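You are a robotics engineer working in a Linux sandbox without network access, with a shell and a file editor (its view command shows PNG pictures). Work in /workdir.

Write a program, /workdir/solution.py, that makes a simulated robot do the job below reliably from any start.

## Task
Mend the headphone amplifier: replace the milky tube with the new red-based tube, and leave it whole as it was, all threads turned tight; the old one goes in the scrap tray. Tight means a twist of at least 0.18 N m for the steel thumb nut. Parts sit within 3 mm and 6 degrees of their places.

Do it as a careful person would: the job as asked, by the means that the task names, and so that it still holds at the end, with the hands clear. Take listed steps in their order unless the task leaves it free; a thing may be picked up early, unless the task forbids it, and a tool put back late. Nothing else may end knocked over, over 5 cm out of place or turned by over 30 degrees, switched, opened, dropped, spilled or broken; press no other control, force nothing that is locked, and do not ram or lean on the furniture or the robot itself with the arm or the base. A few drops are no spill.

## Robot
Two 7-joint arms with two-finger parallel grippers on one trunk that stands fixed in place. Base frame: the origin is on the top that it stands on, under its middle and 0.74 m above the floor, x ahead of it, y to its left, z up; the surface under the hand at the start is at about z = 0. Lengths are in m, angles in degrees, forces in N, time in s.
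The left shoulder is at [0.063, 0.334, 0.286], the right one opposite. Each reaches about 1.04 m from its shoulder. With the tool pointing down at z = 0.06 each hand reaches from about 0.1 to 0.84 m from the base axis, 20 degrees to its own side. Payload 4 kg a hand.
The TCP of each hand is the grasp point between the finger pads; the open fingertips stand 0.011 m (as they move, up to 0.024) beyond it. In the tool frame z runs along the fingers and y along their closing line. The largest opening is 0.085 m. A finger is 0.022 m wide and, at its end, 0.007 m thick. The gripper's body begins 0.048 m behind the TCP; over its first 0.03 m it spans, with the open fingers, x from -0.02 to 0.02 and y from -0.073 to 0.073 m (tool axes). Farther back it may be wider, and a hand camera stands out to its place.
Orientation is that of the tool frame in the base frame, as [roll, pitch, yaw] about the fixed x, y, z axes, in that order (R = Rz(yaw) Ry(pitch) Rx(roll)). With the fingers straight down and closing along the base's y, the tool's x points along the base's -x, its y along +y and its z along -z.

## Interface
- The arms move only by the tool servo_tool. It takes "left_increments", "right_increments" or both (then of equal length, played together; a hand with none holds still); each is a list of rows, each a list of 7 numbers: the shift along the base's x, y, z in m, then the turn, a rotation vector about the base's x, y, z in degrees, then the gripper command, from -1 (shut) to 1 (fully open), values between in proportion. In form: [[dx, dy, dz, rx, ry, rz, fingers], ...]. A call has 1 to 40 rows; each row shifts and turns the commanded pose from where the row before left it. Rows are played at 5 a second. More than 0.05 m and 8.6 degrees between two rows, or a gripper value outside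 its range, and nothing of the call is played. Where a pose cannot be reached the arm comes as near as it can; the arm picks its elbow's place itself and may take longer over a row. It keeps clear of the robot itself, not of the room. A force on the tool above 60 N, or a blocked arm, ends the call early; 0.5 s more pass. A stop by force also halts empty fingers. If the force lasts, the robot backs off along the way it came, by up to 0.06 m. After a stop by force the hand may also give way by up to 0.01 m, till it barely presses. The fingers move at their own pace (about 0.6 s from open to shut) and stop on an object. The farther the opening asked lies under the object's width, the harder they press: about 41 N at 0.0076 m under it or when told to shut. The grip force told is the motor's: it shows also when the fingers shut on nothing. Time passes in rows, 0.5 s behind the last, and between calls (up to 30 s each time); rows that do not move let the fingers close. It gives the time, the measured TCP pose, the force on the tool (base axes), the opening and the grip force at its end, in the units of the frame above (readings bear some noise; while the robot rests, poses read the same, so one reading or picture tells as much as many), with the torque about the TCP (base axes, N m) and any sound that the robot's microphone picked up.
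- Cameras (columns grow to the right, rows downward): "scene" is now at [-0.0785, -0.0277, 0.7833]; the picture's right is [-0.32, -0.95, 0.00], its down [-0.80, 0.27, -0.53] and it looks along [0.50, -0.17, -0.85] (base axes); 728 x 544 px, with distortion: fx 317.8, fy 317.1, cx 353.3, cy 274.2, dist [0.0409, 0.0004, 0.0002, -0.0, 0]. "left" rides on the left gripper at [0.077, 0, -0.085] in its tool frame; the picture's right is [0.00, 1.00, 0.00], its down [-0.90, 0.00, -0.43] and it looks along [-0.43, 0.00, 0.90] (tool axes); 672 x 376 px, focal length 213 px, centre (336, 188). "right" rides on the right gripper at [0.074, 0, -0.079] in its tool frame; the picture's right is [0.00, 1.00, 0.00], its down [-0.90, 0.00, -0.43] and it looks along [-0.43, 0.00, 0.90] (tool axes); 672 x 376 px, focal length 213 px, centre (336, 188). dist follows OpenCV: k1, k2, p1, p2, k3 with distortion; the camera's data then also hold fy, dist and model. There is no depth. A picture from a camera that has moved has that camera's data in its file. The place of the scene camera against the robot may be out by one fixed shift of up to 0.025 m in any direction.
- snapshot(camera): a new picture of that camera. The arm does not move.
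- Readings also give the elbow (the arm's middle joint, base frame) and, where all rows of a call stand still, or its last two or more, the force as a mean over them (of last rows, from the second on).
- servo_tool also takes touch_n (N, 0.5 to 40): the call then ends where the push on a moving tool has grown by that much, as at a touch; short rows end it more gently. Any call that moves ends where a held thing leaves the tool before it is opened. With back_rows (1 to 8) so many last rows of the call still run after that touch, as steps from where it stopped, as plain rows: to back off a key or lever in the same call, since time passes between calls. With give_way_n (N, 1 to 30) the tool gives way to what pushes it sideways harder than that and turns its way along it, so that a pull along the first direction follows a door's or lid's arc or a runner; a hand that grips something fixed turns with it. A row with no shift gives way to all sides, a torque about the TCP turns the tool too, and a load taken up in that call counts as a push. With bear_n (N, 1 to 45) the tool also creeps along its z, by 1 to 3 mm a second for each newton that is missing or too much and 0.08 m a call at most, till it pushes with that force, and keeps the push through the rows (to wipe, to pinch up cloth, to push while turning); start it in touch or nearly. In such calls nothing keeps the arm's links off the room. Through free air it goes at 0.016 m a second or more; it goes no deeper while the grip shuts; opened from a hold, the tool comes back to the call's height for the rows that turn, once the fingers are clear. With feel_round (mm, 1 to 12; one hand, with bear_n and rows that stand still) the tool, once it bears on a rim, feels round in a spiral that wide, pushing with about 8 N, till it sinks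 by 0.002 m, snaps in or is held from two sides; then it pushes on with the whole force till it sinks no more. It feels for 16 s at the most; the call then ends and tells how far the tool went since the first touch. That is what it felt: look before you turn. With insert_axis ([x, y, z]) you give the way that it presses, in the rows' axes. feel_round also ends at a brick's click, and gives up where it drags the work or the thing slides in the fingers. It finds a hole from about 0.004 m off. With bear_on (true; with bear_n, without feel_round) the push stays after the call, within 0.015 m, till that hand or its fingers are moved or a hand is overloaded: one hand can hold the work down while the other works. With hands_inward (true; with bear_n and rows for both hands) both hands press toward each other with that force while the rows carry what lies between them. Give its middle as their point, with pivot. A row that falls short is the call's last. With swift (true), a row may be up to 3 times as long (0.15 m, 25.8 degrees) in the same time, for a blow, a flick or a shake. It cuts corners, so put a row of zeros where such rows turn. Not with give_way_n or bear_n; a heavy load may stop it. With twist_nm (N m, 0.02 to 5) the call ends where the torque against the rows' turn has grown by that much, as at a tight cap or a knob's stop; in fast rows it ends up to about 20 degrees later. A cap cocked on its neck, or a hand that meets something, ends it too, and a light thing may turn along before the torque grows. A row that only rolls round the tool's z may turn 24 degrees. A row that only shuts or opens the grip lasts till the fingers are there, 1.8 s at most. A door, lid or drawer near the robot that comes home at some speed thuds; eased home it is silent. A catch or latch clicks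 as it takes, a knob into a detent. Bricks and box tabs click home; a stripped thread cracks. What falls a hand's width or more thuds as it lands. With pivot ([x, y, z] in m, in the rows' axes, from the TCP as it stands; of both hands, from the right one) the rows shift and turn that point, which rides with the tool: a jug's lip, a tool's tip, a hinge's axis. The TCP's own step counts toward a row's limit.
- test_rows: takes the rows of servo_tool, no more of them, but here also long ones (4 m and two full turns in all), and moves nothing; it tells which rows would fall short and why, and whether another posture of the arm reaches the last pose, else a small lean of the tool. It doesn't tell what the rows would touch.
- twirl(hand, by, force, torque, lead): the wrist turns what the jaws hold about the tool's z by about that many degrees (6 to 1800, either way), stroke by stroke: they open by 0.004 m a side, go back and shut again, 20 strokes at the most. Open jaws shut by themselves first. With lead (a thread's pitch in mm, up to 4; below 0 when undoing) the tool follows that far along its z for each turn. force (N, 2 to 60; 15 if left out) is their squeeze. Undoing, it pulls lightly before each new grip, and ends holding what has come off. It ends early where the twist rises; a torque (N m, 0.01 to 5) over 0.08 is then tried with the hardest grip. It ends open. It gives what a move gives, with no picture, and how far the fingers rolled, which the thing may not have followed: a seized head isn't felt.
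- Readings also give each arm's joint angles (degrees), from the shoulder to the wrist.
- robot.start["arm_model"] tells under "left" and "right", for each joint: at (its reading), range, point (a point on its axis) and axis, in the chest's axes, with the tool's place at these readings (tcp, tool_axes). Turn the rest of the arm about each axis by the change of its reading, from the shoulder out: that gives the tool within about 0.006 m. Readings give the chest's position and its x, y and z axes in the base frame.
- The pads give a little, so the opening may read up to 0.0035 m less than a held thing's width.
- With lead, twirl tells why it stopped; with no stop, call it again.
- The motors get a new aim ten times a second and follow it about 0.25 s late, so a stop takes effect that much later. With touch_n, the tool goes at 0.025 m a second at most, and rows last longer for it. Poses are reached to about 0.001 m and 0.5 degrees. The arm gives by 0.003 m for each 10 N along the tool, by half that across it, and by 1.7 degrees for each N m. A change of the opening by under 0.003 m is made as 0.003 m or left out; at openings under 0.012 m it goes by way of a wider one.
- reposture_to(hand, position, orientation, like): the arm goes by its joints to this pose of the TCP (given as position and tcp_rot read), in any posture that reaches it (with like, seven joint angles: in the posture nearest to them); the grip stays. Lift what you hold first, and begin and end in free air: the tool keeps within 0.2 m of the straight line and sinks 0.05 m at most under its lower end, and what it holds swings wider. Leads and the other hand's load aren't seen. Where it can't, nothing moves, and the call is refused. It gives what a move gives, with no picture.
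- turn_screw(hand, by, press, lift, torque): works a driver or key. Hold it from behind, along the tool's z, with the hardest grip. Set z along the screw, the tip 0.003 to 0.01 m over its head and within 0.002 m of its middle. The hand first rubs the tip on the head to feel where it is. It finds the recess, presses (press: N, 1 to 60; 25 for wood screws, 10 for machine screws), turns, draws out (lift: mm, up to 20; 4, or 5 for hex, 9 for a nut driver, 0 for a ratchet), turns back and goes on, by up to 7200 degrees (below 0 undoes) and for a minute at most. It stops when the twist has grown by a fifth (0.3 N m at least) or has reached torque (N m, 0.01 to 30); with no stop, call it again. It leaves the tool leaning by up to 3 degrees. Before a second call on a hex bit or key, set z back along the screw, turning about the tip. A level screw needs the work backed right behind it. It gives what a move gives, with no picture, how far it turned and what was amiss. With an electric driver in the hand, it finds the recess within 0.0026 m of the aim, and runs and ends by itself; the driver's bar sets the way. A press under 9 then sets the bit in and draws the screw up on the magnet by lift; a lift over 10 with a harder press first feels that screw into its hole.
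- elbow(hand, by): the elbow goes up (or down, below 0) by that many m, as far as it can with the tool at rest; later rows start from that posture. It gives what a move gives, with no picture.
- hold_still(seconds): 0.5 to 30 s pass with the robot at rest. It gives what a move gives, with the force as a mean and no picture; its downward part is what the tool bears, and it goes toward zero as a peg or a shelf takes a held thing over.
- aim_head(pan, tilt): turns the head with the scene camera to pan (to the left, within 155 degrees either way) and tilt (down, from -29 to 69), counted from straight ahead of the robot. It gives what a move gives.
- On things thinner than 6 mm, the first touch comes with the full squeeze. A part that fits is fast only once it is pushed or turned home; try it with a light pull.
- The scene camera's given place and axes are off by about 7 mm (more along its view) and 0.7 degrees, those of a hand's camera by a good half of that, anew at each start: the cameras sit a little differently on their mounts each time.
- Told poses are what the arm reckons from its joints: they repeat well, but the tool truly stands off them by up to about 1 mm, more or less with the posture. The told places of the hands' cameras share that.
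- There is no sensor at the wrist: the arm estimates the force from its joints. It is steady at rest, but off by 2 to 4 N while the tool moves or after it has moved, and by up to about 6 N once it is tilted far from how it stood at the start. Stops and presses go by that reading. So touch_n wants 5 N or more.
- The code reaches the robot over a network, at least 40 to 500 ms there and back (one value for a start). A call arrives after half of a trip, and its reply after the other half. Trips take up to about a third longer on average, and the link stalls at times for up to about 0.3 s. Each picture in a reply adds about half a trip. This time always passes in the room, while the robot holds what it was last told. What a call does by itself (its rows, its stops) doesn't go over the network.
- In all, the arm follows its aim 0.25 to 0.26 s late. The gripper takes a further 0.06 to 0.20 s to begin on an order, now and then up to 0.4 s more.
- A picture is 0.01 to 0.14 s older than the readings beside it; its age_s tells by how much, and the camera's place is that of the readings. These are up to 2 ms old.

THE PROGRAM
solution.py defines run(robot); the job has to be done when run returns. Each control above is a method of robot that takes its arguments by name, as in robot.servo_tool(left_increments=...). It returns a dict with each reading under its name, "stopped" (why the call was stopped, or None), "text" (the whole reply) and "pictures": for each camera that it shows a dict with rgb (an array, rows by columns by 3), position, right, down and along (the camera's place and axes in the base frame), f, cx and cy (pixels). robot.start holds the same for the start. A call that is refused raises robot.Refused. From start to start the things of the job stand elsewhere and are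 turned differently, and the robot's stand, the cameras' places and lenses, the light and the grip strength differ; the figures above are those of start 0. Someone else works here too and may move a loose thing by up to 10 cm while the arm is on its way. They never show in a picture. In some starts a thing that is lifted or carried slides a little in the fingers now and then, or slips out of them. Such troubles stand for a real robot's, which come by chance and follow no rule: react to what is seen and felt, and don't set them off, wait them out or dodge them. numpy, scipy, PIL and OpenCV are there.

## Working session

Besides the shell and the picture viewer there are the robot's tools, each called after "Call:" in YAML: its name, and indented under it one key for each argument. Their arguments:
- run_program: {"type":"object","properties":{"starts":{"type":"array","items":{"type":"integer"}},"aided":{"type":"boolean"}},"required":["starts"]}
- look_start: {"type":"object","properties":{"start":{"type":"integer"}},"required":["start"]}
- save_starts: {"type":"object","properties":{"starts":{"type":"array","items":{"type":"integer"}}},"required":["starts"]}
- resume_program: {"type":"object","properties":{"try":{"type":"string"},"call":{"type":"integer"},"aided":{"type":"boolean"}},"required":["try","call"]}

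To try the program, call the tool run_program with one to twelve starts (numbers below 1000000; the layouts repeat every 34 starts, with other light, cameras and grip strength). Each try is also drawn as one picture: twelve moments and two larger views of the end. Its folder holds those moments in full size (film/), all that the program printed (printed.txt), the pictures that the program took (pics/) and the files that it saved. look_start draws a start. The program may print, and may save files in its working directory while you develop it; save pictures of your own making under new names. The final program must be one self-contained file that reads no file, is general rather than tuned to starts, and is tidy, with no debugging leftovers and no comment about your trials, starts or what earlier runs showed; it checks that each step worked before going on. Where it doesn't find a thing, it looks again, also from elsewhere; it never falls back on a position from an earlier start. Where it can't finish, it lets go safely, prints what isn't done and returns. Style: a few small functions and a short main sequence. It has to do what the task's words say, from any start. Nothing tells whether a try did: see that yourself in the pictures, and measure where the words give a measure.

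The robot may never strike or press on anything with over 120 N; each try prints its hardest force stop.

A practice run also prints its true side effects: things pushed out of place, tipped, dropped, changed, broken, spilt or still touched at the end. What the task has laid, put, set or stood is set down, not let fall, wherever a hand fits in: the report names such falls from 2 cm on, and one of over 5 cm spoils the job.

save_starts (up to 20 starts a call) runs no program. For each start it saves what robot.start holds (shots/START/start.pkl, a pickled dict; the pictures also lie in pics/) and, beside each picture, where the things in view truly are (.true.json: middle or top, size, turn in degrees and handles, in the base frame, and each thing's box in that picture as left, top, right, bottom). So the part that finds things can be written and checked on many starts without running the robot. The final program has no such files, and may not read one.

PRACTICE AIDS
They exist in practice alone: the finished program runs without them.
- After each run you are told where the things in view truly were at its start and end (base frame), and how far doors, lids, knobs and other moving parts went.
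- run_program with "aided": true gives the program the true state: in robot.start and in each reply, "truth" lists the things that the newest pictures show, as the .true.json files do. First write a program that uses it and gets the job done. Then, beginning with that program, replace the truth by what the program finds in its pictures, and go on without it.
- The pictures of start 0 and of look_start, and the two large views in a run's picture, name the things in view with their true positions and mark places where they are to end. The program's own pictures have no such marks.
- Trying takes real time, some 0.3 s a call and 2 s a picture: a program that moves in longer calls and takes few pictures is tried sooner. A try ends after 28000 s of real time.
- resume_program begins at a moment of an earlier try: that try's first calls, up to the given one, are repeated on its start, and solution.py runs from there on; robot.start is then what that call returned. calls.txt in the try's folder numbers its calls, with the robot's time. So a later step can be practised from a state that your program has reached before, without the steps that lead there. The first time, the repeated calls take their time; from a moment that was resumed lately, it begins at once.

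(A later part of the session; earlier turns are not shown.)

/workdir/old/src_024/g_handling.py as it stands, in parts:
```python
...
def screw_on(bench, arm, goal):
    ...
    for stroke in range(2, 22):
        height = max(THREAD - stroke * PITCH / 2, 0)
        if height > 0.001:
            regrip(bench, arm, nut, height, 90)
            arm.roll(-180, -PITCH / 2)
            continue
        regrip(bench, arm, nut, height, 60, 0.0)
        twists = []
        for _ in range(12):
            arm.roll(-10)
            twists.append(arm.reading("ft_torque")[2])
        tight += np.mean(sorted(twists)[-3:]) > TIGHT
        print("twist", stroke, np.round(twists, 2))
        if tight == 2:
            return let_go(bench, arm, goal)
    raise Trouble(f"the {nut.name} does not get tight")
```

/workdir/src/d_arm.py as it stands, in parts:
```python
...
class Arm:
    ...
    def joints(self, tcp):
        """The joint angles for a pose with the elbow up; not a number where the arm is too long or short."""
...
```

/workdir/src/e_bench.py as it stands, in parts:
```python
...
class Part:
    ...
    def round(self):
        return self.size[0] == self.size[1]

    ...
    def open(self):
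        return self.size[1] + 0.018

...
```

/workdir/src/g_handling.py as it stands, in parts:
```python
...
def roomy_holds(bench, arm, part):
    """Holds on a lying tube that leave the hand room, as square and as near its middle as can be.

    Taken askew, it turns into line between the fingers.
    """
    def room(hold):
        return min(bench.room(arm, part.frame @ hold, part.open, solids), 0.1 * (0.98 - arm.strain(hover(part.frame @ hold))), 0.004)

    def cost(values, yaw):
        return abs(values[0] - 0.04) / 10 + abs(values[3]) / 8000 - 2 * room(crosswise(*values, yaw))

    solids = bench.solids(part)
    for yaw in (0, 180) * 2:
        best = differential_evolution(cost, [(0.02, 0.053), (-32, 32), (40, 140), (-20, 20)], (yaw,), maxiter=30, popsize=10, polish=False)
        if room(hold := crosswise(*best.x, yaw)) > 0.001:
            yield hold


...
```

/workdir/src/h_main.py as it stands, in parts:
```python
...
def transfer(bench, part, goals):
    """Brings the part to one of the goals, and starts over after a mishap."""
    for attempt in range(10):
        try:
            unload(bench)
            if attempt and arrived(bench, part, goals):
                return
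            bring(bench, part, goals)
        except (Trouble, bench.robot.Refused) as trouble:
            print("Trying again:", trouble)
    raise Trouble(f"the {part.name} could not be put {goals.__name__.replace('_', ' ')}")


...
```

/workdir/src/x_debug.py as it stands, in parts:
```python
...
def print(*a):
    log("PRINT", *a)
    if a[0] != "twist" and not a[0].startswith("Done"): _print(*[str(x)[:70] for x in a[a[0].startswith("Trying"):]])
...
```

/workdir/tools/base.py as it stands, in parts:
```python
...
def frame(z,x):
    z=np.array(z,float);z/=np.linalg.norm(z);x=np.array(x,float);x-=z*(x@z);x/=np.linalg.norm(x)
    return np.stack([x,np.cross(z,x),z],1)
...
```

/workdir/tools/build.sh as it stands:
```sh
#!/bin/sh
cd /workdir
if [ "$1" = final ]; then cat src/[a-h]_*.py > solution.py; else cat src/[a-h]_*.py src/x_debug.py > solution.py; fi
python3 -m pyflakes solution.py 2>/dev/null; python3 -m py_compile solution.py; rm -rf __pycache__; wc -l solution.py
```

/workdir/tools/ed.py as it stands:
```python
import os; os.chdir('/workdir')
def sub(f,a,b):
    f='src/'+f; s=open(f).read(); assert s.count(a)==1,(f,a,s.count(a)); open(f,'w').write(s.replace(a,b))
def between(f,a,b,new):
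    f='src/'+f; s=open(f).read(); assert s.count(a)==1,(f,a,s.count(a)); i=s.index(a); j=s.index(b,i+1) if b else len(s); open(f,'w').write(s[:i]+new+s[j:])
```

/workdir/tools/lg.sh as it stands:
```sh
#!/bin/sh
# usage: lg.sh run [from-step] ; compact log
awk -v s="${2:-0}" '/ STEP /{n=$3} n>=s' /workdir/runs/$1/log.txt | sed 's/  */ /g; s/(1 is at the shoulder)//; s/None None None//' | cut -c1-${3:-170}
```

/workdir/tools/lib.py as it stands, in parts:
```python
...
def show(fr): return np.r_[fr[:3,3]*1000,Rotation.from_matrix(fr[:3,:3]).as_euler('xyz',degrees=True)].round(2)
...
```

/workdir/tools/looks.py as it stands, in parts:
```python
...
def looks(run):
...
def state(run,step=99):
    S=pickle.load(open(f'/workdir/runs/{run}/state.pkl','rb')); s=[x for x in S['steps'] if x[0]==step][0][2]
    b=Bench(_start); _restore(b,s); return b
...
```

```bash
cd /workdir && python3 - <<'E'
exec(open('tools/ed.py').read())
sub('g_handling.py','''    for yaw in (0, 180) * 2:
        best = differential_evolution(cost, [(0.02, 0.053), (-32, 32), (40, 140), (-20, 20)], (yaw,), maxiter=30, popsize=10, polish=False)
''','''    for along, lean, yaw in product(((0.034, 0.053), (0.02, 0.034)), ((40, 100), (100, 140)), (0, 180)):
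        best = differential_evolution(cost, [along, (-32, 32), lean, (-20, 20)], (yaw,), maxiter=30, popsize=10, polish=False)
''')
sub('h_main.py','range(10)','range(12)')
E
tools/build.sh; cat > /tmp/t2.py <<'E'
exec(open('/workdir/tools/looks.py').read())
import time
for run in ('046_start40','046_start9'):
    b=state(run,3); part=b.new; arm=b.arm
    for k in range(2):
        t=time.time()
        print(run,[ (show(h).round().tolist(), arm.joints(part.frame@h)[4:].round().tolist()) for h in roomy_holds(b,arm,part)],round(time.time()-t))
E
python3 /tmp/t2.py; timeout 550 python3 tools/moved.py 2 14
```

```text
1350 solution.py
046_start40 [([-17.0, 3.0, 37.0, -0.0, -81.0, 170.0], [-15.0, 46.0, 19.0]), ([-17.0, 5.0, 52.0, 111.0, 70.0, 94.0], [-13.0, 80.0, -146.0]), ([-17.0, 3.0, 37.0, -0.0, -80.0, 171.0], [-16.0, 43.0, 20.0]), ([-17.0, 3.0, 32.0, 1.0, -85.0, 169.0], [-14.0, 52.0, 18.0]), ([-17.0, 4.0, 32.0, -68.0, -71.0, -123.0], [-17.0, 50.0, 38.0]), ([-17.0, -4.0, 16.0, -19.0, 74.0, -7.0], [26.0, 30.0, 153.0])] 12
046_start40 [([-17.0, 3.0, 37.0, 0.0, -82.0, 170.0], [-15.0, 47.0, 19.0]), ([-17.0, 5.0, 52.0, 111.0, 70.0, 94.0], [-14.0, 81.0, -145.0]), ([-17.0, 3.0, 37.0, -0.0, -80.0, 171.0], [-15.0, 43.0, 19.0]), ([-17.0, 4.0, 33.0, -1.0, -87.0, 169.0], [-15.0, 56.0, 19.0]), ([-17.0, 3.0, 32.0, -69.0, -71.0, -122.0], [-16.0, 50.0, 39.0]), ([-17.0, -4.0, 16.0, -19.0, 74.0, -7.0], [26.0, 30.0, 153.0])] 11
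046_start9 [([-16.0, -8.0, 39.0, 7.0, -82.0, -161.0], [54.0, 23.0, 12.0]), ([-15.0, -8.0, 38.0, 21.0, -81.0, -174.0], [60.0, 22.0, 4.0]), ([-16.0, 1.0, 28.0, 42.0, 63.0, 43.0], [-7.0, 52.0, -87.0]), ([-16.0, -8.0, 24.0, -98.0, -87.0, -57.0], [53.0, 34.0, 15.0]), ([-16.0, -4.0, 28.0, -48.0, -68.0, -117.0], [11.0, 30.0, 75.0]), ([-15.0, 4.0, 23.0, 20.0, 64.0, 7.0], [-14.0, 71.0, -95.0])] 10
046_start9 [([-16.0, -8.0, 39.0, 8.0, -82.0, -162.0], [54.0, 23.0, 12.0]), ([-16.0, -8.0, 40.0, 15.0, -81.0, -169.0], [56.0, 21.0, 9.0]), ([-13.0, 6.0, 42.0, 30.0, 49.0, 12.0], [-26.0, 81.0, -79.0]), ([-16.0, -8.0, 24.0, -103.0, -87.0, -52.0], [54.0, 34.0, 14.0]), ([-17.0, 1.0, 27.0, 41.0, 64.0, 43.0], [-6.0, 52.0, -89.0])] 9
[(('cage', 'in_its_seat'), 26), (('cage', 'on_the_mat'), 18)]
```

Call:
run_program:
  starts: [29,40,42,43,44,45,46,47,48,49,50,51]
  aided: true

```text
start 29: the program ran to its end; ended at 1036 s after 542 calls; force stops 0; side effects: none; picture: runs/047_start29/film.png
truly, at the start (base frame, m): tube shield middle [0.183, -0.1, 0.097], turned -90.0 degrees; tube cage middle [0.183, -0.1, 0.105], turned -90.0 degrees; red-based tube middle [0.08, -0.219, 0.014], turned -118.0 degrees; steel thumb nut middle [0.183, -0.028, 0.158], turned -90.0 degrees; steel thumb nut middle [0.183, -0.172, 0.158], turned -90.0 degrees; scrap top [0.175, 0.118, 0.014], turned -90.0 degrees; amp leaflet middle [0.534, -0.446, 0.133], turned -89.0 degrees; headphone amplifier middle [0.215, -0.1, 0.085], turned -90.0 degrees; black project board middle [0.26, -0.1, 0.011], turned -90.0 degrees; blue tape carton middle [0.565, 0.16, 0.009], turned -93.0 degrees
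truly, at the end (base frame, m): tube shield middle [0.183, -0.102, 0.097], turned -90.0 degrees; tube cage middle [0.183, -0.101, 0.105], turned -91.0 degrees; steel thumb nut middle [0.184, -0.028, 0.158], turned -94.0 degrees; steel thumb nut middle [0.183, -0.172, 0.158], turned 79.0 degrees; milky tube middle [0.175, 0.109, 0.028], turned 134.0 degrees; scrap top [0.175, 0.118, 0.014], turned -90.0 degrees; yellow band t-shirt middle [0.273, -0.665, 0.035], its own corners (two of the hem, then the upper outer ends) [[0.193, -0.659, 0.002], [0.272, -0.639, 0.001], [0.291, -0.763, 0.001], [0.213, -0.592, 0.003]], the middle of its top edge [0.366, -0.717, 0.002], 18% lying open; small brown tray middle [0.098, -0.768, 0.009], turned -90.0 degrees; blue patch plug middle [0.02, 0.607, 0.006], turned 0.0 degrees; orange patch lead middle [0.07, 0.563, 0.003]; blue patch plug middle [-0.02, 0.607, 0.006], turned 0.0 degrees; blue patch lead middle [0.0, 0.507, 0.003]; orange patch plug middle [0.05, 0.463, 0.006], turned 0.0 degrees; orange cloth middle [0.31, 0.534, 0.018], its own corners [[0.297, 0.542, 0.001], [0.24, 0.448, 0.002], [0.333, 0.529, 0.003], [0.354, 0.663, -0.001]], 29% lying open; white patch lead middle [-0.07, 0.562, 0.003]; white patch plug middle [-0.05, 0.463, 0.006], turned 0.0 degrees
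end 18 cpu 46

start 40: the program ran to its end; ended at 1023 s after 572 calls; force stops 0; side effects: none; picture: runs/047_start40/film.png
truly, at the start (base frame, m): tube shield middle [0.183, -0.1, 0.097], turned -90.0 degrees; tube cage middle [0.183, -0.1, 0.105], turned -90.0 degrees; red-based tube middle [0.153, -0.272, 0.024], turned -12.0 degrees; steel thumb nut middle [0.183, -0.028, 0.158], turned -90.0 degrees; steel thumb nut middle [0.183, -0.172, 0.158], turned -90.0 degrees; scrap top [0.175, 0.118, 0.014], turned -90.0 degrees; amp leaflet middle [0.52, -0.5, 0.133], turned -89.0 degrees; blue tape carton middle [0.565, 0.16, 0.009], turned -93.0 degrees; headphone amplifier middle [0.215, -0.1, 0.085], turned -90.0 degrees
truly, at the end (base frame, m): tube shield middle [0.181, -0.099, 0.097], turned -91.0 degrees; tube cage middle [0.181, -0.099, 0.105], turned -91.0 degrees; steel thumb nut middle [0.183, -0.026, 0.158], turned -94.0 degrees; steel thumb nut middle [0.18, -0.17, 0.158], turned 79.0 degrees; milky tube middle [0.167, 0.112, 0.028], turned -23.0 degrees; scrap top [0.175, 0.118, 0.014], turned -90.0 degrees; yellow band t-shirt middle [0.273, -0.665, 0.035], its own corners (two of the hem, then the upper outer ends) [[0.193, -0.659, 0.002], [0.272, -0.639, 0.001], [0.291, -0.763, 0.001], [0.213, -0.592, 0.003]], the middle of its top edge [0.366, -0.717, 0.002], 18% lying open; blue patch plug middle [0.02, 0.607, 0.006], turned 0.0 degrees; small brown tray middle [0.098, -0.768, 0.009], turned -90.0 degrees; orange patch lead middle [0.07, 0.563, 0.003]; blue patch plug middle [-0.02, 0.607, 0.006], turned 0.0 degrees; blue patch lead middle [0.0, 0.507, 0.003]; orange patch plug middle [0.05, 0.463,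 0.006], turned 0.0 degrees; orange cloth middle [0.31, 0.534, 0.018], its own corners [[0.297, 0.542, 0.001], [0.24, 0.448, 0.002], [0.333, 0.529, 0.003], [0.354, 0.663, -0.001]], 29% lying open; white patch lead middle [-0.07, 0.562, 0.003]; white patch plug middle [-0.05, 0.463, 0.006], turned 0.0 degrees
the left thumb nut is not where it was
end 18 cpu 87

start 42: the program ran to its end; ended at 2165 s after 1253 calls; force stops 0; side effects: none; picture: runs/047_start42/film.png
truly, at the start (base frame, m): tube shield middle [0.366, -0.129, 0.097], turned 135.0 degrees; tube cage middle [0.366, -0.129, 0.105], turned 135.0 degrees; output tube middle [0.395, -0.159, 0.096], turned 135.0 degrees; output tube middle [0.336, -0.1, 0.096], turned 135.0 degrees; red-based tube middle [0.3, 0.051, 0.018], turned -2.0 degrees; steel thumb nut middle [0.416, -0.18, 0.158], turned 135.0 degrees; steel thumb nut middle [0.315, -0.078, 0.158], turned 135.0 degrees; scrap top [0.525, -0.278, 0.014], turned 135.0 degrees; headphone amplifier middle [0.343, -0.152, 0.085], turned 135.0 degrees; blue tape carton middle [0.279, -0.583, 0.009], turned 132.0 degrees; scrap tray middle [0.525, -0.278, 0.023], turned 135.0 degrees; red tape carton middle [0.389, -0.7, 0.009], turned 139.0 degrees
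truly, at the end (base frame, m): tube cage middle [0.367, -0.13, 0.105], turned 135.0 degrees; red-based tube middle [0.367, -0.13, 0.096], turned -48.0 degrees; steel thumb nut middle [0.417, -0.181, 0.158], turned -68.0 degrees; steel thumb nut middle [0.317, -0.079, 0.158], turned 170.0 degrees; milky tube middle [0.525, -0.274, 0.028], turned -153.0 degrees; scrap top [0.525, -0.278, 0.014], turned 135.0 degrees; blue tape carton middle [0.279, -0.583, 0.009], turned 132.0 degrees; red tape carton middle [0.389, -0.7, 0.009], turned 139.0 degrees
the right thumb nut slipped out of the fingers
the right thumb nut slipped out of the fingers
the right thumb nut does not catch its thread
the right thumb nut slipped out of the fingers
the right thumb nut does not catch its thread
the right thumb nut does not catch its thread
Not done: the right thumb nut does not get tight
end 18 cpu 101

start 43: the program ran to its end; ended at 981 s after 556 calls; force stops 0; side effects: none; picture: runs/047_start43/film.png
truly, at the start (base frame, m): tube shield middle [0.183, -0.1, 0.097], turned -90.0 degrees; tube cage middle [0.183, -0.1, 0.105], turned -90.0 degrees; red-based tube middle [0.122, -0.243, 0.021], turned 140.0 degrees; steel thumb nut middle [0.183, -0.028, 0.158], turned -90.0 degrees; steel thumb nut middle [0.183, -0.172, 0.158], turned -90.0 degrees; scrap top [0.175, 0.118, 0.014], turned -90.0 degrees; amp leaflet middle [0.534, -0.557, 0.133], turned -93.0 degrees; blue tape carton middle [0.565, 0.16, 0.009], turned -93.0 degrees; yellow band t-shirt middle [0.273, -0.665, 0.035], its own corners (two of the hem, then the upper outer ends) [[0.193, -0.659, 0.002], [0.272, -0.639, 0.001], [0.291, -0.763, 0.001], [0.213, -0.592, 0.003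]], the middle of its top edge [0.366, -0.717, 0.002], 18% lying open; headphone amplifier middle [0.215, -0.1, 0.085], turned -90.0 degrees; black project board middle [0.26, -0.1, 0.011], turned -90.0 degrees
truly, at the end (base frame, m): tube shield middle [0.185, -0.099, 0.097], turned -90.0 degrees; tube cage middle [0.184, -0.099, 0.105], turned -91.0 degrees; steel thumb nut middle [0.184, -0.027, 0.158], turned -46.0 degrees; steel thumb nut middle [0.183, -0.171, 0.158], turned 110.0 degrees; milky tube middle [0.167, 0.117, 0.028], turned -27.0 degrees; scrap top [0.176, 0.118, 0.014], turned -90.0 degrees; yellow band t-shirt middle [0.273, -0.665, 0.035], its own corners (two of the hem, then the upper outer ends) [[0.193, -0.659, 0.002], [0.272, -0.639, 0.001], [0.291, -0.763, 0.001], [0.213, -0.592, 0.003]], the middle of its top edge [0.366, -0.717, 0.002], 18% lying open; small brown tray middle [0.098, -0.768, 0.009], turned -90.0 degrees; blue patch plug middle [0.02, 0.607, 0.006], turned 0.0 degrees; orange patch lead middle [0.07, 0.563, 0.003]; blue patch plug middle [-0.02, 0.607, 0.006], turned 0.0 degrees; blue patch lead middle [0.0, 0.507, 0.003]; orange patch plug middle [0.05, 0.463, 0.006], turned 0.0 degrees; orange cloth middle [0.31, 0.534, 0.018], its own corners [[0.297, 0.542, 0.001], [0.24, 0.448, 0.002], [0.333, 0.529, 0.003], [0.354, 0.663, -0.001]], 29% lying open; white patch lead middle [-0.07, 0.562, 0.003]; white patch plug middle [-0.05, 0.463, 0.006], turned 0.0 degrees
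the left thumb nut is not where it was
end 18 cpu 79

start 44: the program ran to its end; ended at 1073 s after 558 calls; force stops 0; side effects: none; picture: runs/047_start44/film.png
truly, at the start (base frame, m): tube shield middle [0.233, 0.25, 0.097], turned -90.0 degrees; tube cage middle [0.233, 0.25, 0.105], turned -90.0 degrees; red-based tube middle [0.074, -0.073, 0.014], turned -141.0 degrees; steel thumb nut middle [0.233, 0.322, 0.158], turned -90.0 degrees; steel thumb nut middle [0.233, 0.178, 0.158], turned -90.0 degrees; scrap top [0.225, 0.468, 0.014], turned -90.0 degrees; scrap tray middle [0.225, 0.468, 0.023], turned -90.0 degrees; headphone amplifier middle [0.265, 0.25, 0.085], turned -90.0 degrees; blue tape carton middle [0.615, 0.51, 0.009], turned -93.0 degrees; black project board middle [0.31, 0.25, 0.011], turned -90.0 degrees; amp leaflet middle [0.593, -0.15, 0.133], turned -90.0 degrees; red tape carton middle [0.62, 0.67, 0.009], turned -86.0 degrees
truly, at the end (base frame, m): tube shield middle [0.232, 0.25, 0.097], turned -90.0 degrees; retainer bar middle [0.232, 0.249, 0.142], turned -90.0 degrees; tube cage middle [0.231, 0.249, 0.105], turned -90.0 degrees; output tube middle [0.231, 0.291, 0.096], turned -90.0 degrees; red-based tube middle [0.231, 0.249, 0.096], turned -169.0 degrees; steel thumb nut middle [0.231, 0.321, 0.158], turned 177.0 degrees; steel thumb nut middle [0.231, 0.177, 0.158], turned 76.0 degrees; milky tube middle [0.232, 0.452, 0.028], turned 90.0 degrees; scrap top [0.225, 0.468, 0.014], turned -90.0 degrees; orange patch plug middle [0.14, 0.813, 0.006], turned 0.0 degrees; orange patch plug middle [0.1, 0.813, 0.006], turned 0.0 degrees; white patch plug middle [0.0, 0.813, 0.006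], turned 0.0 degrees; scrap tray middle [0.225, 0.468, 0.023], turned -90.0 degrees; blue patch lead middle [0.05, 0.857, 0.003]; purple patch lead middle [0.19, 0.858, 0.003]; white patch plug middle [-0.04, 0.813, 0.006], turned 0.0 degrees
end 18 cpu 52

start 45: the program ran to its end; ended at 849 s after 486 calls; force stops 0; side effects: none; picture: runs/047_start45/film.png
truly, at the start (base frame, m): tube shield middle [0.183, -0.1, 0.097], turned -90.0 degrees; tube cage middle [0.183, -0.1, 0.105], turned -90.0 degrees; red-based tube middle [0.216, -0.37, 0.024], turned -70.0 degrees; steel thumb nut middle [0.183, -0.028, 0.158], turned -90.0 degrees; steel thumb nut middle [0.183, -0.172, 0.158], turned -90.0 degrees; scrap top [0.175, 0.118, 0.014], turned -90.0 degrees; amp leaflet middle [0.53, -0.491, 0.133], turned -92.0 degrees; headphone amplifier middle [0.215, -0.1, 0.085], turned -90.0 degrees; black project board middle [0.26, -0.1, 0.011], turned -90.0 degrees; blue tape carton middle [0.565, 0.16, 0.009], turned -93.0 degrees
truly, at the end (base frame, m): tube shield middle [0.181, -0.1, 0.097], turned -106.0 degrees; tube cage middle [0.181, -0.1, 0.105], turned -90.0 degrees; output tube middle [0.181, -0.058, 0.096], turned -90.0 degrees; output tube middle [0.181, -0.142, 0.096], turned -90.0 degrees; steel thumb nut middle [0.181, -0.028, 0.158], turned -95.0 degrees; steel thumb nut middle [0.239, -0.097, 0.072], turned 164.0 degrees; milky tube middle [0.168, 0.117, 0.028], turned -25.0 degrees; scrap top [0.175, 0.118, 0.014], turned -90.0 degrees; yellow band t-shirt middle [0.273, -0.665, 0.035], its own corners (two of the hem, then the upper outer ends) [[0.193, -0.659, 0.002], [0.272, -0.639, 0.001], [0.291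, -0.763, 0.001], [0.213, -0.592, 0.003]], the middle of its top edge [0.366, -0.717, 0.002], 18% lying open; blue patch plug middle [0.02, 0.607, 0.006], turned 0.0 degrees; orange patch lead middle [0.07, 0.563, 0.003]; small brown tray middle [0.098, -0.768, 0.009], turned -90.0 degrees; blue patch plug middle [-0.02, 0.607, 0.006], turned 0.0 degrees; blue patch lead middle [0.0, 0.507, 0.003]; orange patch plug middle [0.05, 0.463, 0.006], turned 0.0 degrees; orange cloth middle [0.31, 0.534, 0.018], its own corners [[0.297, 0.542, 0.001], [0.24, 0.448, 0.002], [0.333, 0.529, 0.003], [0.354, 0.663, -0.001]], 29% lying open
the right thumb nut slipped out of the fingers
there is no way to move the right thumb nut
there is no way to move the right thumb nut
there is no way to move the right thumb nut
there is no way to move the right thumb nut
there is no way to move the right thumb nut
there is no way to move the right thumb nut
there is no way to move the right thumb nut
there is no way to move the right thumb nut
there is no way to move the right thumb nut
there is no way to move the right thumb nut
there is no way to move the right thumb nut
there is no way to move the right thumb nut
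Not done: the right thumb nut could not be put in its seat
end 17 cpu 94

start 46: the program ran to its end; ended at 1031 s after 520 calls; force stops 0; side effects: none; picture: runs/047_start46/film.png
truly, at the start (base frame, m): tube shield middle [0.183, -0.1, 0.097], turned -90.0 degrees; tube cage middle [0.183, -0.1, 0.105], turned -90.0 degrees; red-based tube middle [0.191, -0.301, 0.024], turned -2.0 degrees; steel thumb nut middle [0.183, -0.028, 0.158], turned -90.0 degrees; steel thumb nut middle [0.183, -0.172, 0.158], turned -90.0 degrees; scrap top [0.175, 0.118, 0.014], turned -90.0 degrees; blue tape carton middle [0.565, 0.16, 0.009], turned -93.0 degrees; amp leaflet middle [0.53, -0.487, 0.133], turned -91.0 degrees; headphone amplifier middle [0.215, -0.1, 0.085], turned -90.0 degrees; red tape carton middle [0.57, 0.32, 0.009], turned -86.0 degrees
truly, at the end (base frame, m): tube shield middle [0.185, -0.098, 0.097], turned -92.0 degrees; tube cage middle [0.186, -0.097, 0.105], turned -92.0 degrees; steel thumb nut middle [0.188, -0.026, 0.158], turned -99.0 degrees; steel thumb nut middle [0.184, -0.17, 0.158], turned 78.0 degrees; milky tube middle [0.166, 0.128, 0.028], turned -28.0 degrees; scrap top [0.176, 0.118, 0.014], turned -90.0 degrees; yellow band t-shirt middle [0.273, -0.665, 0.035], its own corners (two of the hem, then the upper outer ends) [[0.193, -0.659, 0.002], [0.272, -0.639, 0.001], [0.291, -0.763, 0.001], [0.213, -0.592, 0.003]], the middle of its top edge [0.366, -0.717, 0.002], 18% lying open; blue patch plug middle [0.02, 0.607, 0.006], turned 0.0 degrees; small brown tray middle [0.098, -0.768, 0.009], turned -90.0 degrees; orange patch lead middle [0.07, 0.563, 0.003]; blue patch plug middle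 [-0.02, 0.607, 0.006], turned 0.0 degrees; blue patch lead middle [0.0, 0.507, 0.003]; orange patch plug middle [0.05, 0.463, 0.006], turned 0.0 degrees; orange cloth middle [0.31, 0.534, 0.018], its own corners [[0.297, 0.542, 0.001], [0.24, 0.448, 0.002], [0.333, 0.529, 0.003], [0.354, 0.663, -0.001]], 29% lying open; white patch lead middle [-0.07, 0.562, 0.003]; white patch plug middle [-0.05, 0.463, 0.006], turned 0.0 degrees
end 18 cpu 38

start 47: the program ran to its end; ended at 1018 s after 597 calls; force stops 0; side effects: none; picture: runs/047_start47/film.png
truly, at the start (base frame, m): tube shield middle [0.366, -0.129, 0.097], turned 135.0 degrees; tube cage middle [0.366, -0.129, 0.105], turned 135.0 degrees; output tube middle [0.395, -0.159, 0.096], turned 135.0 degrees; output tube middle [0.336, -0.1, 0.096], turned 135.0 degrees; red-based tube middle [0.28, 0.097, 0.014], turned -97.0 degrees; steel thumb nut middle [0.417, -0.18, 0.158], turned 135.0 degrees; steel thumb nut middle [0.315, -0.078, 0.158], turned 135.0 degrees; scrap top [0.525, -0.278, 0.014], turned 135.0 degrees; headphone amplifier middle [0.343, -0.152, 0.085], turned 135.0 degrees; black project board middle [0.311, -0.184, 0.011], turned 135.0 degrees; scrap tray middle [0.525, -0.278, 0.023], turned 135.0 degrees
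truly, at the end (base frame, m): tube cage middle [0.365, -0.128, 0.105], turned 136.0 degrees; red-based tube middle [0.365, -0.128, 0.096], turned -9.0 degrees; steel thumb nut middle [0.417, -0.178, 0.158], turned -63.0 degrees; steel thumb nut middle [0.313, -0.078, 0.158], turned 97.0 degrees; milky tube middle [0.528, -0.267, 0.028], turned -115.0 degrees; scrap top [0.526, -0.277, 0.014], turned 135.0 degrees; blue tape carton middle [0.279, -0.583, 0.009], turned 132.0 degrees; red tape carton middle [0.389, -0.7, 0.009], turned 139.0 degrees
the right thumb nut is not where it was
end 18 cpu 40

start 48: the program ran to its end; ended at 962 s after 596 calls; force stops 0; side effects: none; picture: runs/047_start48/film.png
truly, at the start (base frame, m): tube shield middle [0.183, -0.1, 0.097], turned -90.0 degrees; tube cage middle [0.183, -0.1, 0.105], turned -90.0 degrees; red-based tube middle [0.072, -0.226, 0.014], turned -111.0 degrees; steel thumb nut middle [0.183, -0.028, 0.158], turned -90.0 degrees; steel thumb nut middle [0.183, -0.172, 0.158], turned -90.0 degrees; scrap top [0.175, 0.118, 0.014], turned -90.0 degrees; headphone amplifier middle [0.215, -0.1, 0.085], turned -90.0 degrees; black project board middle [0.26, -0.1, 0.011], turned -90.0 degrees; amp leaflet middle [0.532, -0.565, 0.133], turned -91.0 degrees; blue tape carton middle [0.565, 0.16, 0.009], turned -93.0 degrees
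truly, at the end (base frame, m): tube shield middle [0.184, -0.1, 0.097], turned -91.0 degrees; tube cage middle [0.184, -0.099, 0.105], turned -91.0 degrees; steel thumb nut middle [0.185, -0.027, 0.158], turned -134.0 degrees; steel thumb nut middle [0.183, -0.171, 0.158], turned 81.0 degrees; milky tube middle [0.171, 0.114, 0.028], turned -12.0 degrees; scrap top [0.175, 0.117, 0.014], turned -90.0 degrees; yellow band t-shirt middle [0.273, -0.665, 0.035], its own corners (two of the hem, then the upper outer ends) [[0.193, -0.659, 0.002], [0.272, -0.639, 0.001], [0.291, -0.763, 0.001], [0.213, -0.592, 0.003]], the middle of its top edge [0.366, -0.717, 0.002], 18% lying open; small brown tray middle [0.098, -0.768, 0.009], turned -90.0 degrees; blue patch plug middle [0.02, 0.607, 0.006], turned 0.0 degrees; orange patch lead middle [0.07, 0.563, 0.003]; blue patch plug middle [-0.02, 0.607, 0.006], turned 0.0 degrees; blue patch lead middle [0.0, 0.507, 0.003]; orange patch plug middle [0.05, 0.463, 0.006], turned 0.0 degrees; orange cloth middle [0.31, 0.534, 0.018], its own corners [[0.297, 0.542, 0.001], [0.24, 0.448, 0.002], [0.333, 0.529, 0.003], [0.354, 0.663, -0.001]], 29% lying open; white patch lead middle [-0.07, 0.562, 0.003]; white patch plug middle [-0.05, 0.463, 0.006], turned 0.0 degrees
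end 18 cpu 41

start 49: the program ran to its end; ended at 1073 s after 547 calls; force stops 0; side effects: none; picture: runs/047_start49/film.png
truly, at the start (base frame, m): tube shield middle [0.233, 0.25, 0.097], turned -90.0 degrees; tube cage middle [0.233, 0.25, 0.105], turned -90.0 degrees; output tube middle [0.233, 0.292, 0.096], turned -90.0 degrees; output tube middle [0.233, 0.208, 0.096], turned -90.0 degrees; red-based tube middle [0.205, 0.041, 0.024], turned 134.0 degrees; steel thumb nut middle [0.233, 0.322, 0.158], turned -90.0 degrees; steel thumb nut middle [0.233, 0.178, 0.158], turned -90.0 degrees; scrap top [0.225, 0.468, 0.014], turned -90.0 degrees; amp leaflet middle [0.566, -0.043, 0.133], turned -90.0 degrees; headphone amplifier middle [0.265, 0.25, 0.085], turned -90.0 degrees; black project board middle [0.31, 0.25, 0.011], turned -90.0 degrees; scrap tray middle [0.225, 0.468, 0.023], turned -90.0 degrees; yellow band t-shirt middle [0.323, -0.315, 0.035], its own corners (two of the hem, then the upper outer ends) [[0.243, -0.309, 0.002], [0.322, -0.289, 0.001], [0.341, -0.413, 0.001], [0.263, -0.242, 0.003]], the middle of its top edge [0.416, -0.367, 0.002], 18% lying open
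truly, at the end (base frame, m): tube shield middle [0.231, 0.249, 0.097], turned -89.0 degrees; retainer bar middle [0.231, 0.248, 0.142], turned -89.0 degrees; tube cage middle [0.231, 0.248, 0.105], turned -89.0 degrees; output tube middle [0.231, 0.29, 0.096], turned -90.0 degrees; output tube middle [0.231, 0.206, 0.096], turned -90.0 degrees; red-based tube middle [0.231, 0.249, 0.096], turned -180.0 degrees; steel thumb nut middle [0.231, 0.32, 0.158], turned -95.0 degrees; steel thumb nut middle [0.232, 0.176, 0.158], turned 79.0 degrees; milky tube middle [0.229, 0.447, 0.028], turned 70.0 degrees; scrap top [0.225, 0.468, 0.014], turned -90.0 degrees; orange patch plug middle [0.1, 0.813, 0.006], turned 0.0 degrees; orange patch plug middle [0.14, 0.813, 0.006], turned 0.0 degrees; white patch plug middle [0.0, 0.813, 0.006], turned 0.0 degrees; scrap tray middle [0.225, 0.468, 0.023], turned -90.0 degrees; blue patch lead middle [0.05, 0.857, 0.003]; purple patch lead middle [0.19, 0.858, 0.003]
end 18 cpu 66

start 50: the program ran to its end; ended at 1024 s after 572 calls; force stops 0; side effects: none; picture: runs/047_start50/film.png
truly, at the start (base frame, m): tube shield middle [0.183, -0.1, 0.097], turned -90.0 degrees; tube cage middle [0.183, -0.1, 0.105], turned -90.0 degrees; output tube middle [0.183, -0.058, 0.096], turned -90.0 degrees; red-based tube middle [0.169, -0.298, 0.024], turned 6.0 degrees; steel thumb nut middle [0.183, -0.028, 0.158], turned -90.0 degrees; steel thumb nut middle [0.183, -0.172, 0.158], turned -90.0 degrees; scrap top [0.175, 0.118, 0.014], turned -90.0 degrees; blue tape carton middle [0.565, 0.16, 0.009], turned -93.0 degrees; headphone amplifier middle [0.215, -0.1, 0.085], turned -90.0 degrees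; black project board middle [0.26, -0.1, 0.011], turned -90.0 degrees
truly, at the end (base frame, m): tube shield middle [0.182, -0.099, 0.097], turned -90.0 degrees; tube cage middle [0.182, -0.099, 0.105], turned -91.0 degrees; output tube middle [0.183, -0.057, 0.096], turned -91.0 degrees; steel thumb nut middle [0.183, -0.027, 0.158], turned -125.0 degrees; steel thumb nut middle [0.181, -0.171, 0.158], turned -128.0 degrees; milky tube middle [0.163, 0.127, 0.028], turned -28.0 degrees; scrap top [0.175, 0.118, 0.014], turned -90.0 degrees; yellow band t-shirt middle [0.273, -0.665, 0.035], its own corners (two of the hem, then the upper outer ends) [[0.193, -0.659, 0.002], [0.272, -0.639, 0.001], [0.291, -0.763, 0.001], [0.213, -0.592, 0.003]], the middle of its top edge [0.366, -0.717, 0.002], 18% lying open; blue patch plug middle [0.02, 0.607, 0.006], turned 0.0 degrees; small brown tray middle [0.098, -0.768, 0.009], turned -90.0 degrees; orange patch lead middle [0.07, 0.563, 0.003]; blue patch plug middle [-0.02, 0.607, 0.006], turned 0.0 degrees; blue patch lead middle [0.0, 0.507, 0.003]; orange patch plug middle [0.05, 0.463, 0.006], turned 0.0 degrees; orange cloth middle [0.31, 0.534, 0.018], its own corners [[0.297, 0.542, 0.001], [0.24, 0.448, 0.002], [0.333, 0.529, 0.003], [0.354, 0.663, -0.001]], 29% lying open; white patch lead middle [-0.07, 0.562, 0.003]
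the right thumb nut is not where it was
end 18 cpu 77

start 51: the program ran to its end; ended at 1187 s after 578 calls; force stops 0; side effects: none; picture: runs/047_start51/film.png
truly, at the start (base frame, m): tube shield middle [0.183, -0.1, 0.097], turned -90.0 degrees; tube cage middle [0.183, -0.1, 0.105], turned -90.0 degrees; red-based tube middle [0.042, -0.167, 0.014], turned -23.0 degrees; steel thumb nut middle [0.183, -0.028, 0.158], turned -90.0 degrees; steel thumb nut middle [0.183, -0.172, 0.158], turned -90.0 degrees; scrap top [0.175, 0.118, 0.014], turned -90.0 degrees; amp leaflet middle [0.529, -0.483, 0.133], turned -93.0 degrees; blue tape carton middle [0.565, 0.16, 0.009], turned -93.0 degrees; headphone amplifier middle [0.215, -0.1, 0.085], turned -90.0 degrees; black project board middle [0.26, -0.1, 0.011], turned -90.0 degrees
truly, at the end (base frame, m): tube shield middle [0.186, -0.104, 0.097], turned -89.0 degrees; tube cage middle [0.186, -0.104, 0.105], turned -88.0 degrees; steel thumb nut middle [0.183, -0.031, 0.158], turned -94.0 degrees; steel thumb nut middle [0.187, -0.175, 0.158], turned 68.0 degrees; milky tube middle [0.156, 0.111, 0.028], turned -28.0 degrees; scrap top [0.176, 0.117, 0.014], turned -90.0 degrees; yellow band t-shirt middle [0.273, -0.665, 0.035], its own corners (two of the hem, then the upper outer ends) [[0.193, -0.659, 0.002], [0.272, -0.639, 0.001], [0.291, -0.763, 0.001], [0.213, -0.592, 0.003]], the middle of its top edge [0.366, -0.717, 0.002], 18% lying open; blue patch plug middle [0.02, 0.607, 0.006], turned 0.0 degrees; small brown tray middle [0.098, -0.768, 0.009], turned -90.0 degrees; orange patch lead middle [0.07, 0.563, 0.003]; blue patch plug middle [-0.02, 0.607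, 0.006], turned 0.0 degrees; blue patch lead middle [0.0, 0.507, 0.003]; orange cloth middle [0.31, 0.534, 0.018], its own corners [[0.297, 0.542, 0.001], [0.24, 0.448, 0.002], [0.333, 0.529, 0.003], [0.354, 0.663, -0.001]], 29% lying open; white patch lead middle [-0.07, 0.562, 0.003]; white patch plug middle [-0.05, 0.463, 0.006], turned 0.0 degrees
end 18 cpu 41
```

```bash
cd /workdir && tools/lg.sh 047_start42 17 170 | grep -v "standing amp\|held\|plan" | cut -c1-190 | head -120
```

```text
[840] STEP 17 transfer right thumb nut
[844] #62 standing right thumb nut sup 0.65 28.1 57.7 115.0 / 0 0 131 err [0.5 1.2 0.5] tilt 180 
[846] #63 standing right thumb nut sup 0.45 27.8 56.8 115.0 / 0 0 131 err [1.3 1.6 0.5] tilt 180 
[851] took 0.0258 34.1 q [ 8. 18. -35. 125. 16. 41. 3.] F [-1.3 1.2 2.1]
[864] push True from 72.2 -0.5 167.3 / 0 -0 -126 to 71.7 0.0 159.1 / 0 -0 -126 F [-2.3 2.2 1.7]
[868] free? True 0.1903 [-1.9 2.7 -2.7]
[869] slide servo_tool right thumb nut [-0. 3. -0.] tilt 180 z 0.179
[873] slide servo_tool right thumb nut [ 2. -1. -0.] tilt 179 z 0.178
[876] slide servo_tool right thumb nut [ 3. -1. -1.] tilt 179 z 0.174
[879] push True from 71.7 0.1 166.7 / 0 0 -125 to 71.6 -0.2 159.2 / 0 0 -125 F [-1.8 2.6 2.2]
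[883] slide servo_tool right thumb nut [-1. 2. -0.] tilt 178 z 0.166
[884] free? True 0.19 [-1.5 1.2 -1.2]
[888] slide servo_tool right thumb nut [ 2. -1. -1.] tilt 177 z 0.179
[890] slide servo_tool right thumb nut [ 3. -1. 0.] tilt 178 z 0.174
[893] push True from 71.2 -1.0 167.4 / -0 -0 -125 to 70.9 -0.8 158.2 / -0 -0 -125 F [-2.1 1.8 1.4]
[896] slide servo_tool right thumb nut [-3. 4. -0.] tilt 174 z 0.166
[897] free? True 0.1913 [-1.5 2.3 -1.6]
[901] slide servo_tool right thumb nut [ 5. -2. 0.] tilt 174 z 0.179
[903] slide servo_tool right thumb nut [ 5. -1. -0.] tilt 173 z 0.174
[906] push True from 73.4 1.0 167.7 / 0 0 -126 to 73.0 0.8 158.7 / -0 -0 -126 F [-1.5 2.8 2.1]
[910] slide servo_tool right thumb nut [-2. 4. -0.] tilt 173 z 0.166
[911] free? True 0.1914 [-0.9 2.3 -1.3]
[915] slide servo_tool right thumb nut [ 5. -1. -4.] tilt 173 z 0.18
[917] slide servo_tool right thumb nut [ 4. -1. -4.] tilt 174 z 0.173
[919] push True from 73.4 -0.7 167.3 / 0 0 -126 to 73.3 -0.8 163.4 / -0 0 -125 F [-1.4 2. 1.5]
[923] slide servo_tool right thumb nut [-2. 4. -5.] tilt 169 z 0.171
[923] free? True 0.1951 [-0.8 1.2 -0.5]
[928] slide servo_tool right thumb nut [ 4. -2. -6.] tilt 169 z 0.184
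[930] slide servo_tool right thumb nut [ 4. -2. -5.] tilt 169 z 0.174
[932] push True from 71.1 1.0 166.5 / -0 -0 -126 to 70.9 1.1 163.6 / -0 -0 -126 F [-1.9 2.3 2.5]
[935] slide servo_tool right thumb nut [-2. 5. -5.] tilt 169 z 0.17
[936] free? True 0.1941 [-1.7 1.7 -2.3]
[941] slide servo_tool right thumb nut [ 4. -1. -6.] tilt 169 z 0.183
[942] slide servo_tool right thumb nut [ 4. -1. -5.] tilt 169 z 0.174
[946] push True from 69.8 -2.9 167.5 / -0 0 -126 to 69.6 -2.9 163.4 / -0 0 -126 F [-1.3 1.9 2.2]
[950] slide servo_tool right thumb nut [-1. 5. -5.] tilt 169 z 0.172
[950] free? True 0.196 [-1.1 2.8 -1.2]
[955] slide servo_tool right thumb nut [ 7. -5. -21.] tilt 158 z 0.184
[955] PRINT Trying again: the right thumb nut slipped out of the fingers
[955] #72 standing right thumb nut sup 0.32 64.6 -6.4 151.0 / 0 0 -127 err [-3.1 3.4 -4.5] tilt 158 
[965] #73 standing right thumb nut sup 0.44 58.2 -8.4 151.0 / 0 0 -127 err [ 2.9 0.2 -4.5] tilt 158 
[967] #74 standing right thumb nut sup 0.43 57.9 -8.6 151.0 / 0 0 -127 err [ 3.1 0.1 -4.5] tilt 158 
[971] took 0.0255 29.4 q [ 39. 18. -3. 112. 1. 50. -35.] F [-1.8 2.9 2.9]
[973] slide servo_tool right thumb nut [-4. -1. 4.] tilt 157 z 0.184
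[978] slide servo_tool right thumb nut [ 4. -1. 4.] tilt 157 z 0.202
[981] slide servo_tool right thumb nut [ 4. -0. 5.] tilt 156 z 0.174
[983] push True from 72.1 -0.1 166.9 / -0 -0 25 to 72.6 -1.1 155.9 / -0 -1 25 F [-3.4 2.6 1.8]
[987] slide servo_tool right thumb nut [-3. 3. 5.] tilt 163 z 0.163
[988] free? True 0.1866 [-2.1 1.9 -1.9]
[992] slide servo_tool right thumb nut [ 5. -0. 5.] tilt 163 z 0.177
[994] slide servo_tool right thumb nut [ 3. -1. 5.] tilt 163 z 0.174
[996] push True from 72.5 0.3 166.7 / 0 -1 25 to 72.9 -0.2 155.7 / 0 -1 25 F [-1.9 1.3 1.7]
[1000] slide servo_tool right thumb nut [-1. 3. 5.] tilt 164 z 0.163
[1001] free? True 0.1861 [-2. 1. -0.6]
[1006] slide servo_tool right thumb nut [ 3. -1. 4.] tilt 164 z 0.177
[1008] slide servo_tool right thumb nut [ 3. -1. 5.] tilt 164 z 0.174
[1011] push True from 73.7 0.5 167.5 / 0 -0 25 to 73.5 -0.0 156.0 / 0 -0 25 F [-2. 2. 2.1]
[1015] slide servo_tool right thumb nut [-1. 3. 4.] tilt 164 z 0.164
[1016] free? True 0.1867 [-0.6 1.1 -1.9]
[1020] slide servo_tool right thumb nut [ 2. -1. 4.] tilt 165 z 0.177
[1022] slide servo_tool right thumb nut [ 3. -1. 5.] tilt 164 z 0.174
[1025] push True from 70.3 -0.6 166.8 / -0 -0 25 to 70.2 -0.9 156.8 / -0 -0 25 F [-1.7 1.5 3.2]
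[1028] slide servo_tool right thumb nut [-1. 3. 4.] tilt 164 z 0.164
[1029] free? True 0.1851 [-0.4 2.5 -0.8]
[1034] slide servo_tool right thumb nut [ 3. -1. 5.] tilt 164 z 0.176
[1035] slide servo_tool right thumb nut [4. 0. 4.] tilt 164 z 0.174
[1039] push True from 71.0 1.3 166.8 / -0 -0 25 to 71.5 1.0 156.3 / -0 -0 25 F [-0.8 1.2 2.7]
[1042] slide servo_tool right thumb nut [-3. 3. 4.] tilt 165 z 0.164
[1043] free? True 0.1852 [-3.4 2.6 -1.7]
[1048] slide servo_tool right thumb nut [ 3. -0. 4.] tilt 164 z 0.176
[1049] slide servo_tool right thumb nut [ 4. -1. 4.] tilt 164 z 0.174
[1051] push True from 72.9 -1.0 166.5 / -0 -0 25 to 73.1 -1.0 156.5 / -0 -0 25 F [-1.3 2.2 1.8]
[1055] slide servo_tool right thumb nut [-1. 3. 5.] tilt 165 z 0.164
[1055] free? True 0.1862 [-1.8 2.4 -1.2]
[1060] slide servo_tool right thumb nut [ 3. -1. 4.] tilt 165 z 0.177
[1061] slide servo_tool right thumb nut [ 4. -2. 5.] tilt 165 z 0.174
[1064] push True from 75.1 1.3 166.6 / -0 -0 25 to 74.9 1.4 155.7 / -0 -0 25 F [-2.3 3. 2.6]
[1067] slide servo_tool right thumb nut [-2. 4. 4.] tilt 165 z 0.164
[1068] free? True 0.1872 [-0.8 2.1 -1.3]
[1072] slide servo_tool right thumb nut [ 4. -2. 4.] tilt 165 z 0.177
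[1074] slide servo_tool right thumb nut [ 4. -1. 5.] tilt 164 z 0.174
[1077] push True from 69.1 -1.1 166.7 / 0 -0 25 to 68.7 -1.1 157.6 / 0 -0 25 F [-2.1 1. 3.3]
[1080] slide servo_tool right thumb nut [-2. 4. 4.] tilt 165 z 0.165
[1081] free? True 0.1867 [-0.6 0.5 -2.1]
[1086] slide servo_tool right thumb nut [ 4. -2. 4.] tilt 165 z 0.176
[1088] slide servo_tool right thumb nut [ 3. -1. 4.] tilt 165 z 0.176
[1092] push True from 72.5 2.2 167.1 / -0 -0 25 to 73.0 2.1 156.6 / -0 -0 25 F [-1.4 1.7 1.1]
[1095] slide servo_tool right thumb nut [-3. 3. 4.] tilt 165 z 0.164
[1096] free? True 0.1864 [-2.4 1.8 -0.7]
[1101] slide servo_tool right thumb nut [ 3. -0. 3.] tilt 162 z 0.177
[1102] slide servo_tool right thumb nut [ 4. -1. 4.] tilt 162 z 0.174
[1104] push True from 70.3 1.0 166.5 / -0 -0 25 to 70.3 1.0 157.8 / -0 -0 25 F [-1.7 2.7 1.6]
[1108] slide servo_tool right thumb nut [-2. 3. 4.] tilt 162 z 0.164
[1108] free? True 0.1878 [-1.5 -0.1 -0.6]
[1113] slide servo_tool right thumb nut [ 3. -1. 4.] tilt 162 z 0.177
[1115] slide servo_tool right thumb nut [ 3. -1. 4.] tilt 162 z 0.174
[1119] push True from 71.3 -1.8 166.7 / 0 -0 25 to 71.4 -1.9 158.2 / 0 -0 25 F [-1.7 3.5 2.4]
[1123] slide servo_tool right thumb nut [-1. 4. 3.] tilt 158 z 0.165
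[1124] free? True 0.1879 [-1.9 1.6 -1.5]
[1128] slide servo_tool right thumb nut [ 3. -1. 3.] tilt 155 z 0.177
[1129] slide servo_tool right thumb nut [ 4. -2. 4.] tilt 154 z 0.175
[1132] push True from 73.8 -0.7 167.3 / 0 -0 25 to 74.6 -0.4 158.1 / 0 -0 25 F [-0.8 3.7 2.7]
[1136] slide servo_tool right thumb nut [-0. 5. 4.] tilt 155 z 0.165
[1137] free? True 0.1899 [-0.7 2. 1.2]
[1141] slide servo_tool right thumb nut [ 4. -3. 4.] tilt 155 z 0.179
[1143] slide servo_tool right thumb nut [ 4. -1. 4.] tilt 155 z 0.174
[1145] push True from 71.0 3.3 166.7 / 0 -0 25 to 71.1 3.3 159.4 / 0 -0 25 F [-0.5 1.4 2.2]
[1148] slide servo_tool right thumb nut [-2. 5. 3.] tilt 155 z 0.166
[1149] free? True 0.1897 [-0.8 1.3 -0.1]
[1153] slide servo_tool right thumb nut [ 5. -1. 4.] tilt 155 z 0.179
[1155] slide servo_tool right thumb nut [ 4. -2. 3.] tilt 155 z 0.174
[1157] push True from 73.0 -2.8 166.2 / 0 0 25 to 72.9 -2.4 159.8 / 0 0 25 F [-2.8 2.1 2.3]
[1160] slide servo_tool right thumb nut [-2. 4. 4.] tilt 155 z 0.166
[1161] free? True 0.1911 [-1.7 2.6 0.8]
[1166] slide servo_tool right thumb nut [ 5. -2. 3.] tilt 155 z 0.18
[1166] PRINT Trying again: the right thumb nut does not catch its thread
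[1167] slide servo_tool right thumb nut [ 5. -2. 4.] tilt 155 z 0.202
[1174] slide servo_tool right thumb nut [-4. -4. 3.] tilt 155 z 0.202
[1181] push True from -215.0 127.9 99.8 / -0 0 -90 to -215.6 127.9 11.2 / -0 0 -89 F [-1.5 0.6 1.7]
[1181] let go right thumb nut -215.2 129.7 11.2 / -0 0 -90 F [-1.5 0.6 1.7] w 0.0251
```

```bash
cd /workdir && tools/lg.sh 047_start45 17 170 | cut -c1-190 | head -30
```

```text
[783] STEP 17 transfer right thumb nut
[783] plan left right thumb nut in_its_seat 0.85 plain None 
[783] plan left right thumb nut in_its_seat 0.97 plain None 
[783] plan left right thumb nut on_the_mat 0.85 plain None 
[783] plan left right thumb nut on_the_mat 0.97 plain None 
[783] plan right right thumb nut on_the_mat 0.85 plain None 
[783] plan right right thumb nut on_the_mat 0.97 plain None 
[783] plan left right thumb nut on_the_mat 0.85 cramp None 
[783] plan left right thumb nut on_the_mat 0.97 cramp None 
[783] plan right right thumb nut on_the_mat 0.85 cramp None 
[783] plan right right thumb nut on_the_mat 0.97 cramp None 
[783] PRINT Trying again: there is no way to move the right thumb nut
[783] #64 standing right thumb nut sup 0.20 -1.2 77.0 115.0 / 0 0 54 err [20.7 -2.3 50.5] tilt 90 
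[788] #65 standing right thumb nut sup 0.19 93.9 95.6 60.0 / 0 0 54 err [ 39.6 -97.4 -4.5] tilt 90 
[793] #66 standing right thumb nut sup 0.17 92.9 99.9 60.0 / 0 0 54 err [ 43.8 -96.4 -4.5] tilt 90 
[801] #67 standing right thumb nut sup 0.17 240.8 245.4 0.0 / 0 0 54 err [ 189.6 -243.9 -64.5] tilt 90 
[808] #68 standing right thumb nut sup 0.28 89.4 96.2 60.0 / 0 0 54 err [ 40.2 -92.8 -4.5] tilt 90 
[808] plan left right thumb nut in_its_seat 0.85 plain None 
[808] plan left right thumb nut in_its_seat 0.97 plain None 
[808] plan left right thumb nut on_the_mat 0.85 plain None 
[808] plan left right thumb nut on_the_mat 0.97 plain None 
[808] plan right right thumb nut on_the_mat 0.85 plain None 
[808] plan right right thumb nut on_the_mat 0.97 plain None 
[808] plan left right thumb nut on_the_mat 0.85 cramp None 
[808] plan left right thumb nut on_the_mat 0.97 cramp None 
[808] plan right right thumb nut on_the_mat 0.85 cramp None 
[808] plan right right thumb nut on_the_mat 0.97 cramp None 
[808] PRINT Trying again: there is no way to move the right thumb nut
[808] #69 standing right thumb nut sup 0.29 88.9 96.4 60.0 / 0 0 54 err [ 40.3 -92.3 -4.5] tilt 90 
[808] plan left right thumb nut in_its_seat 0.85 plain None 
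```

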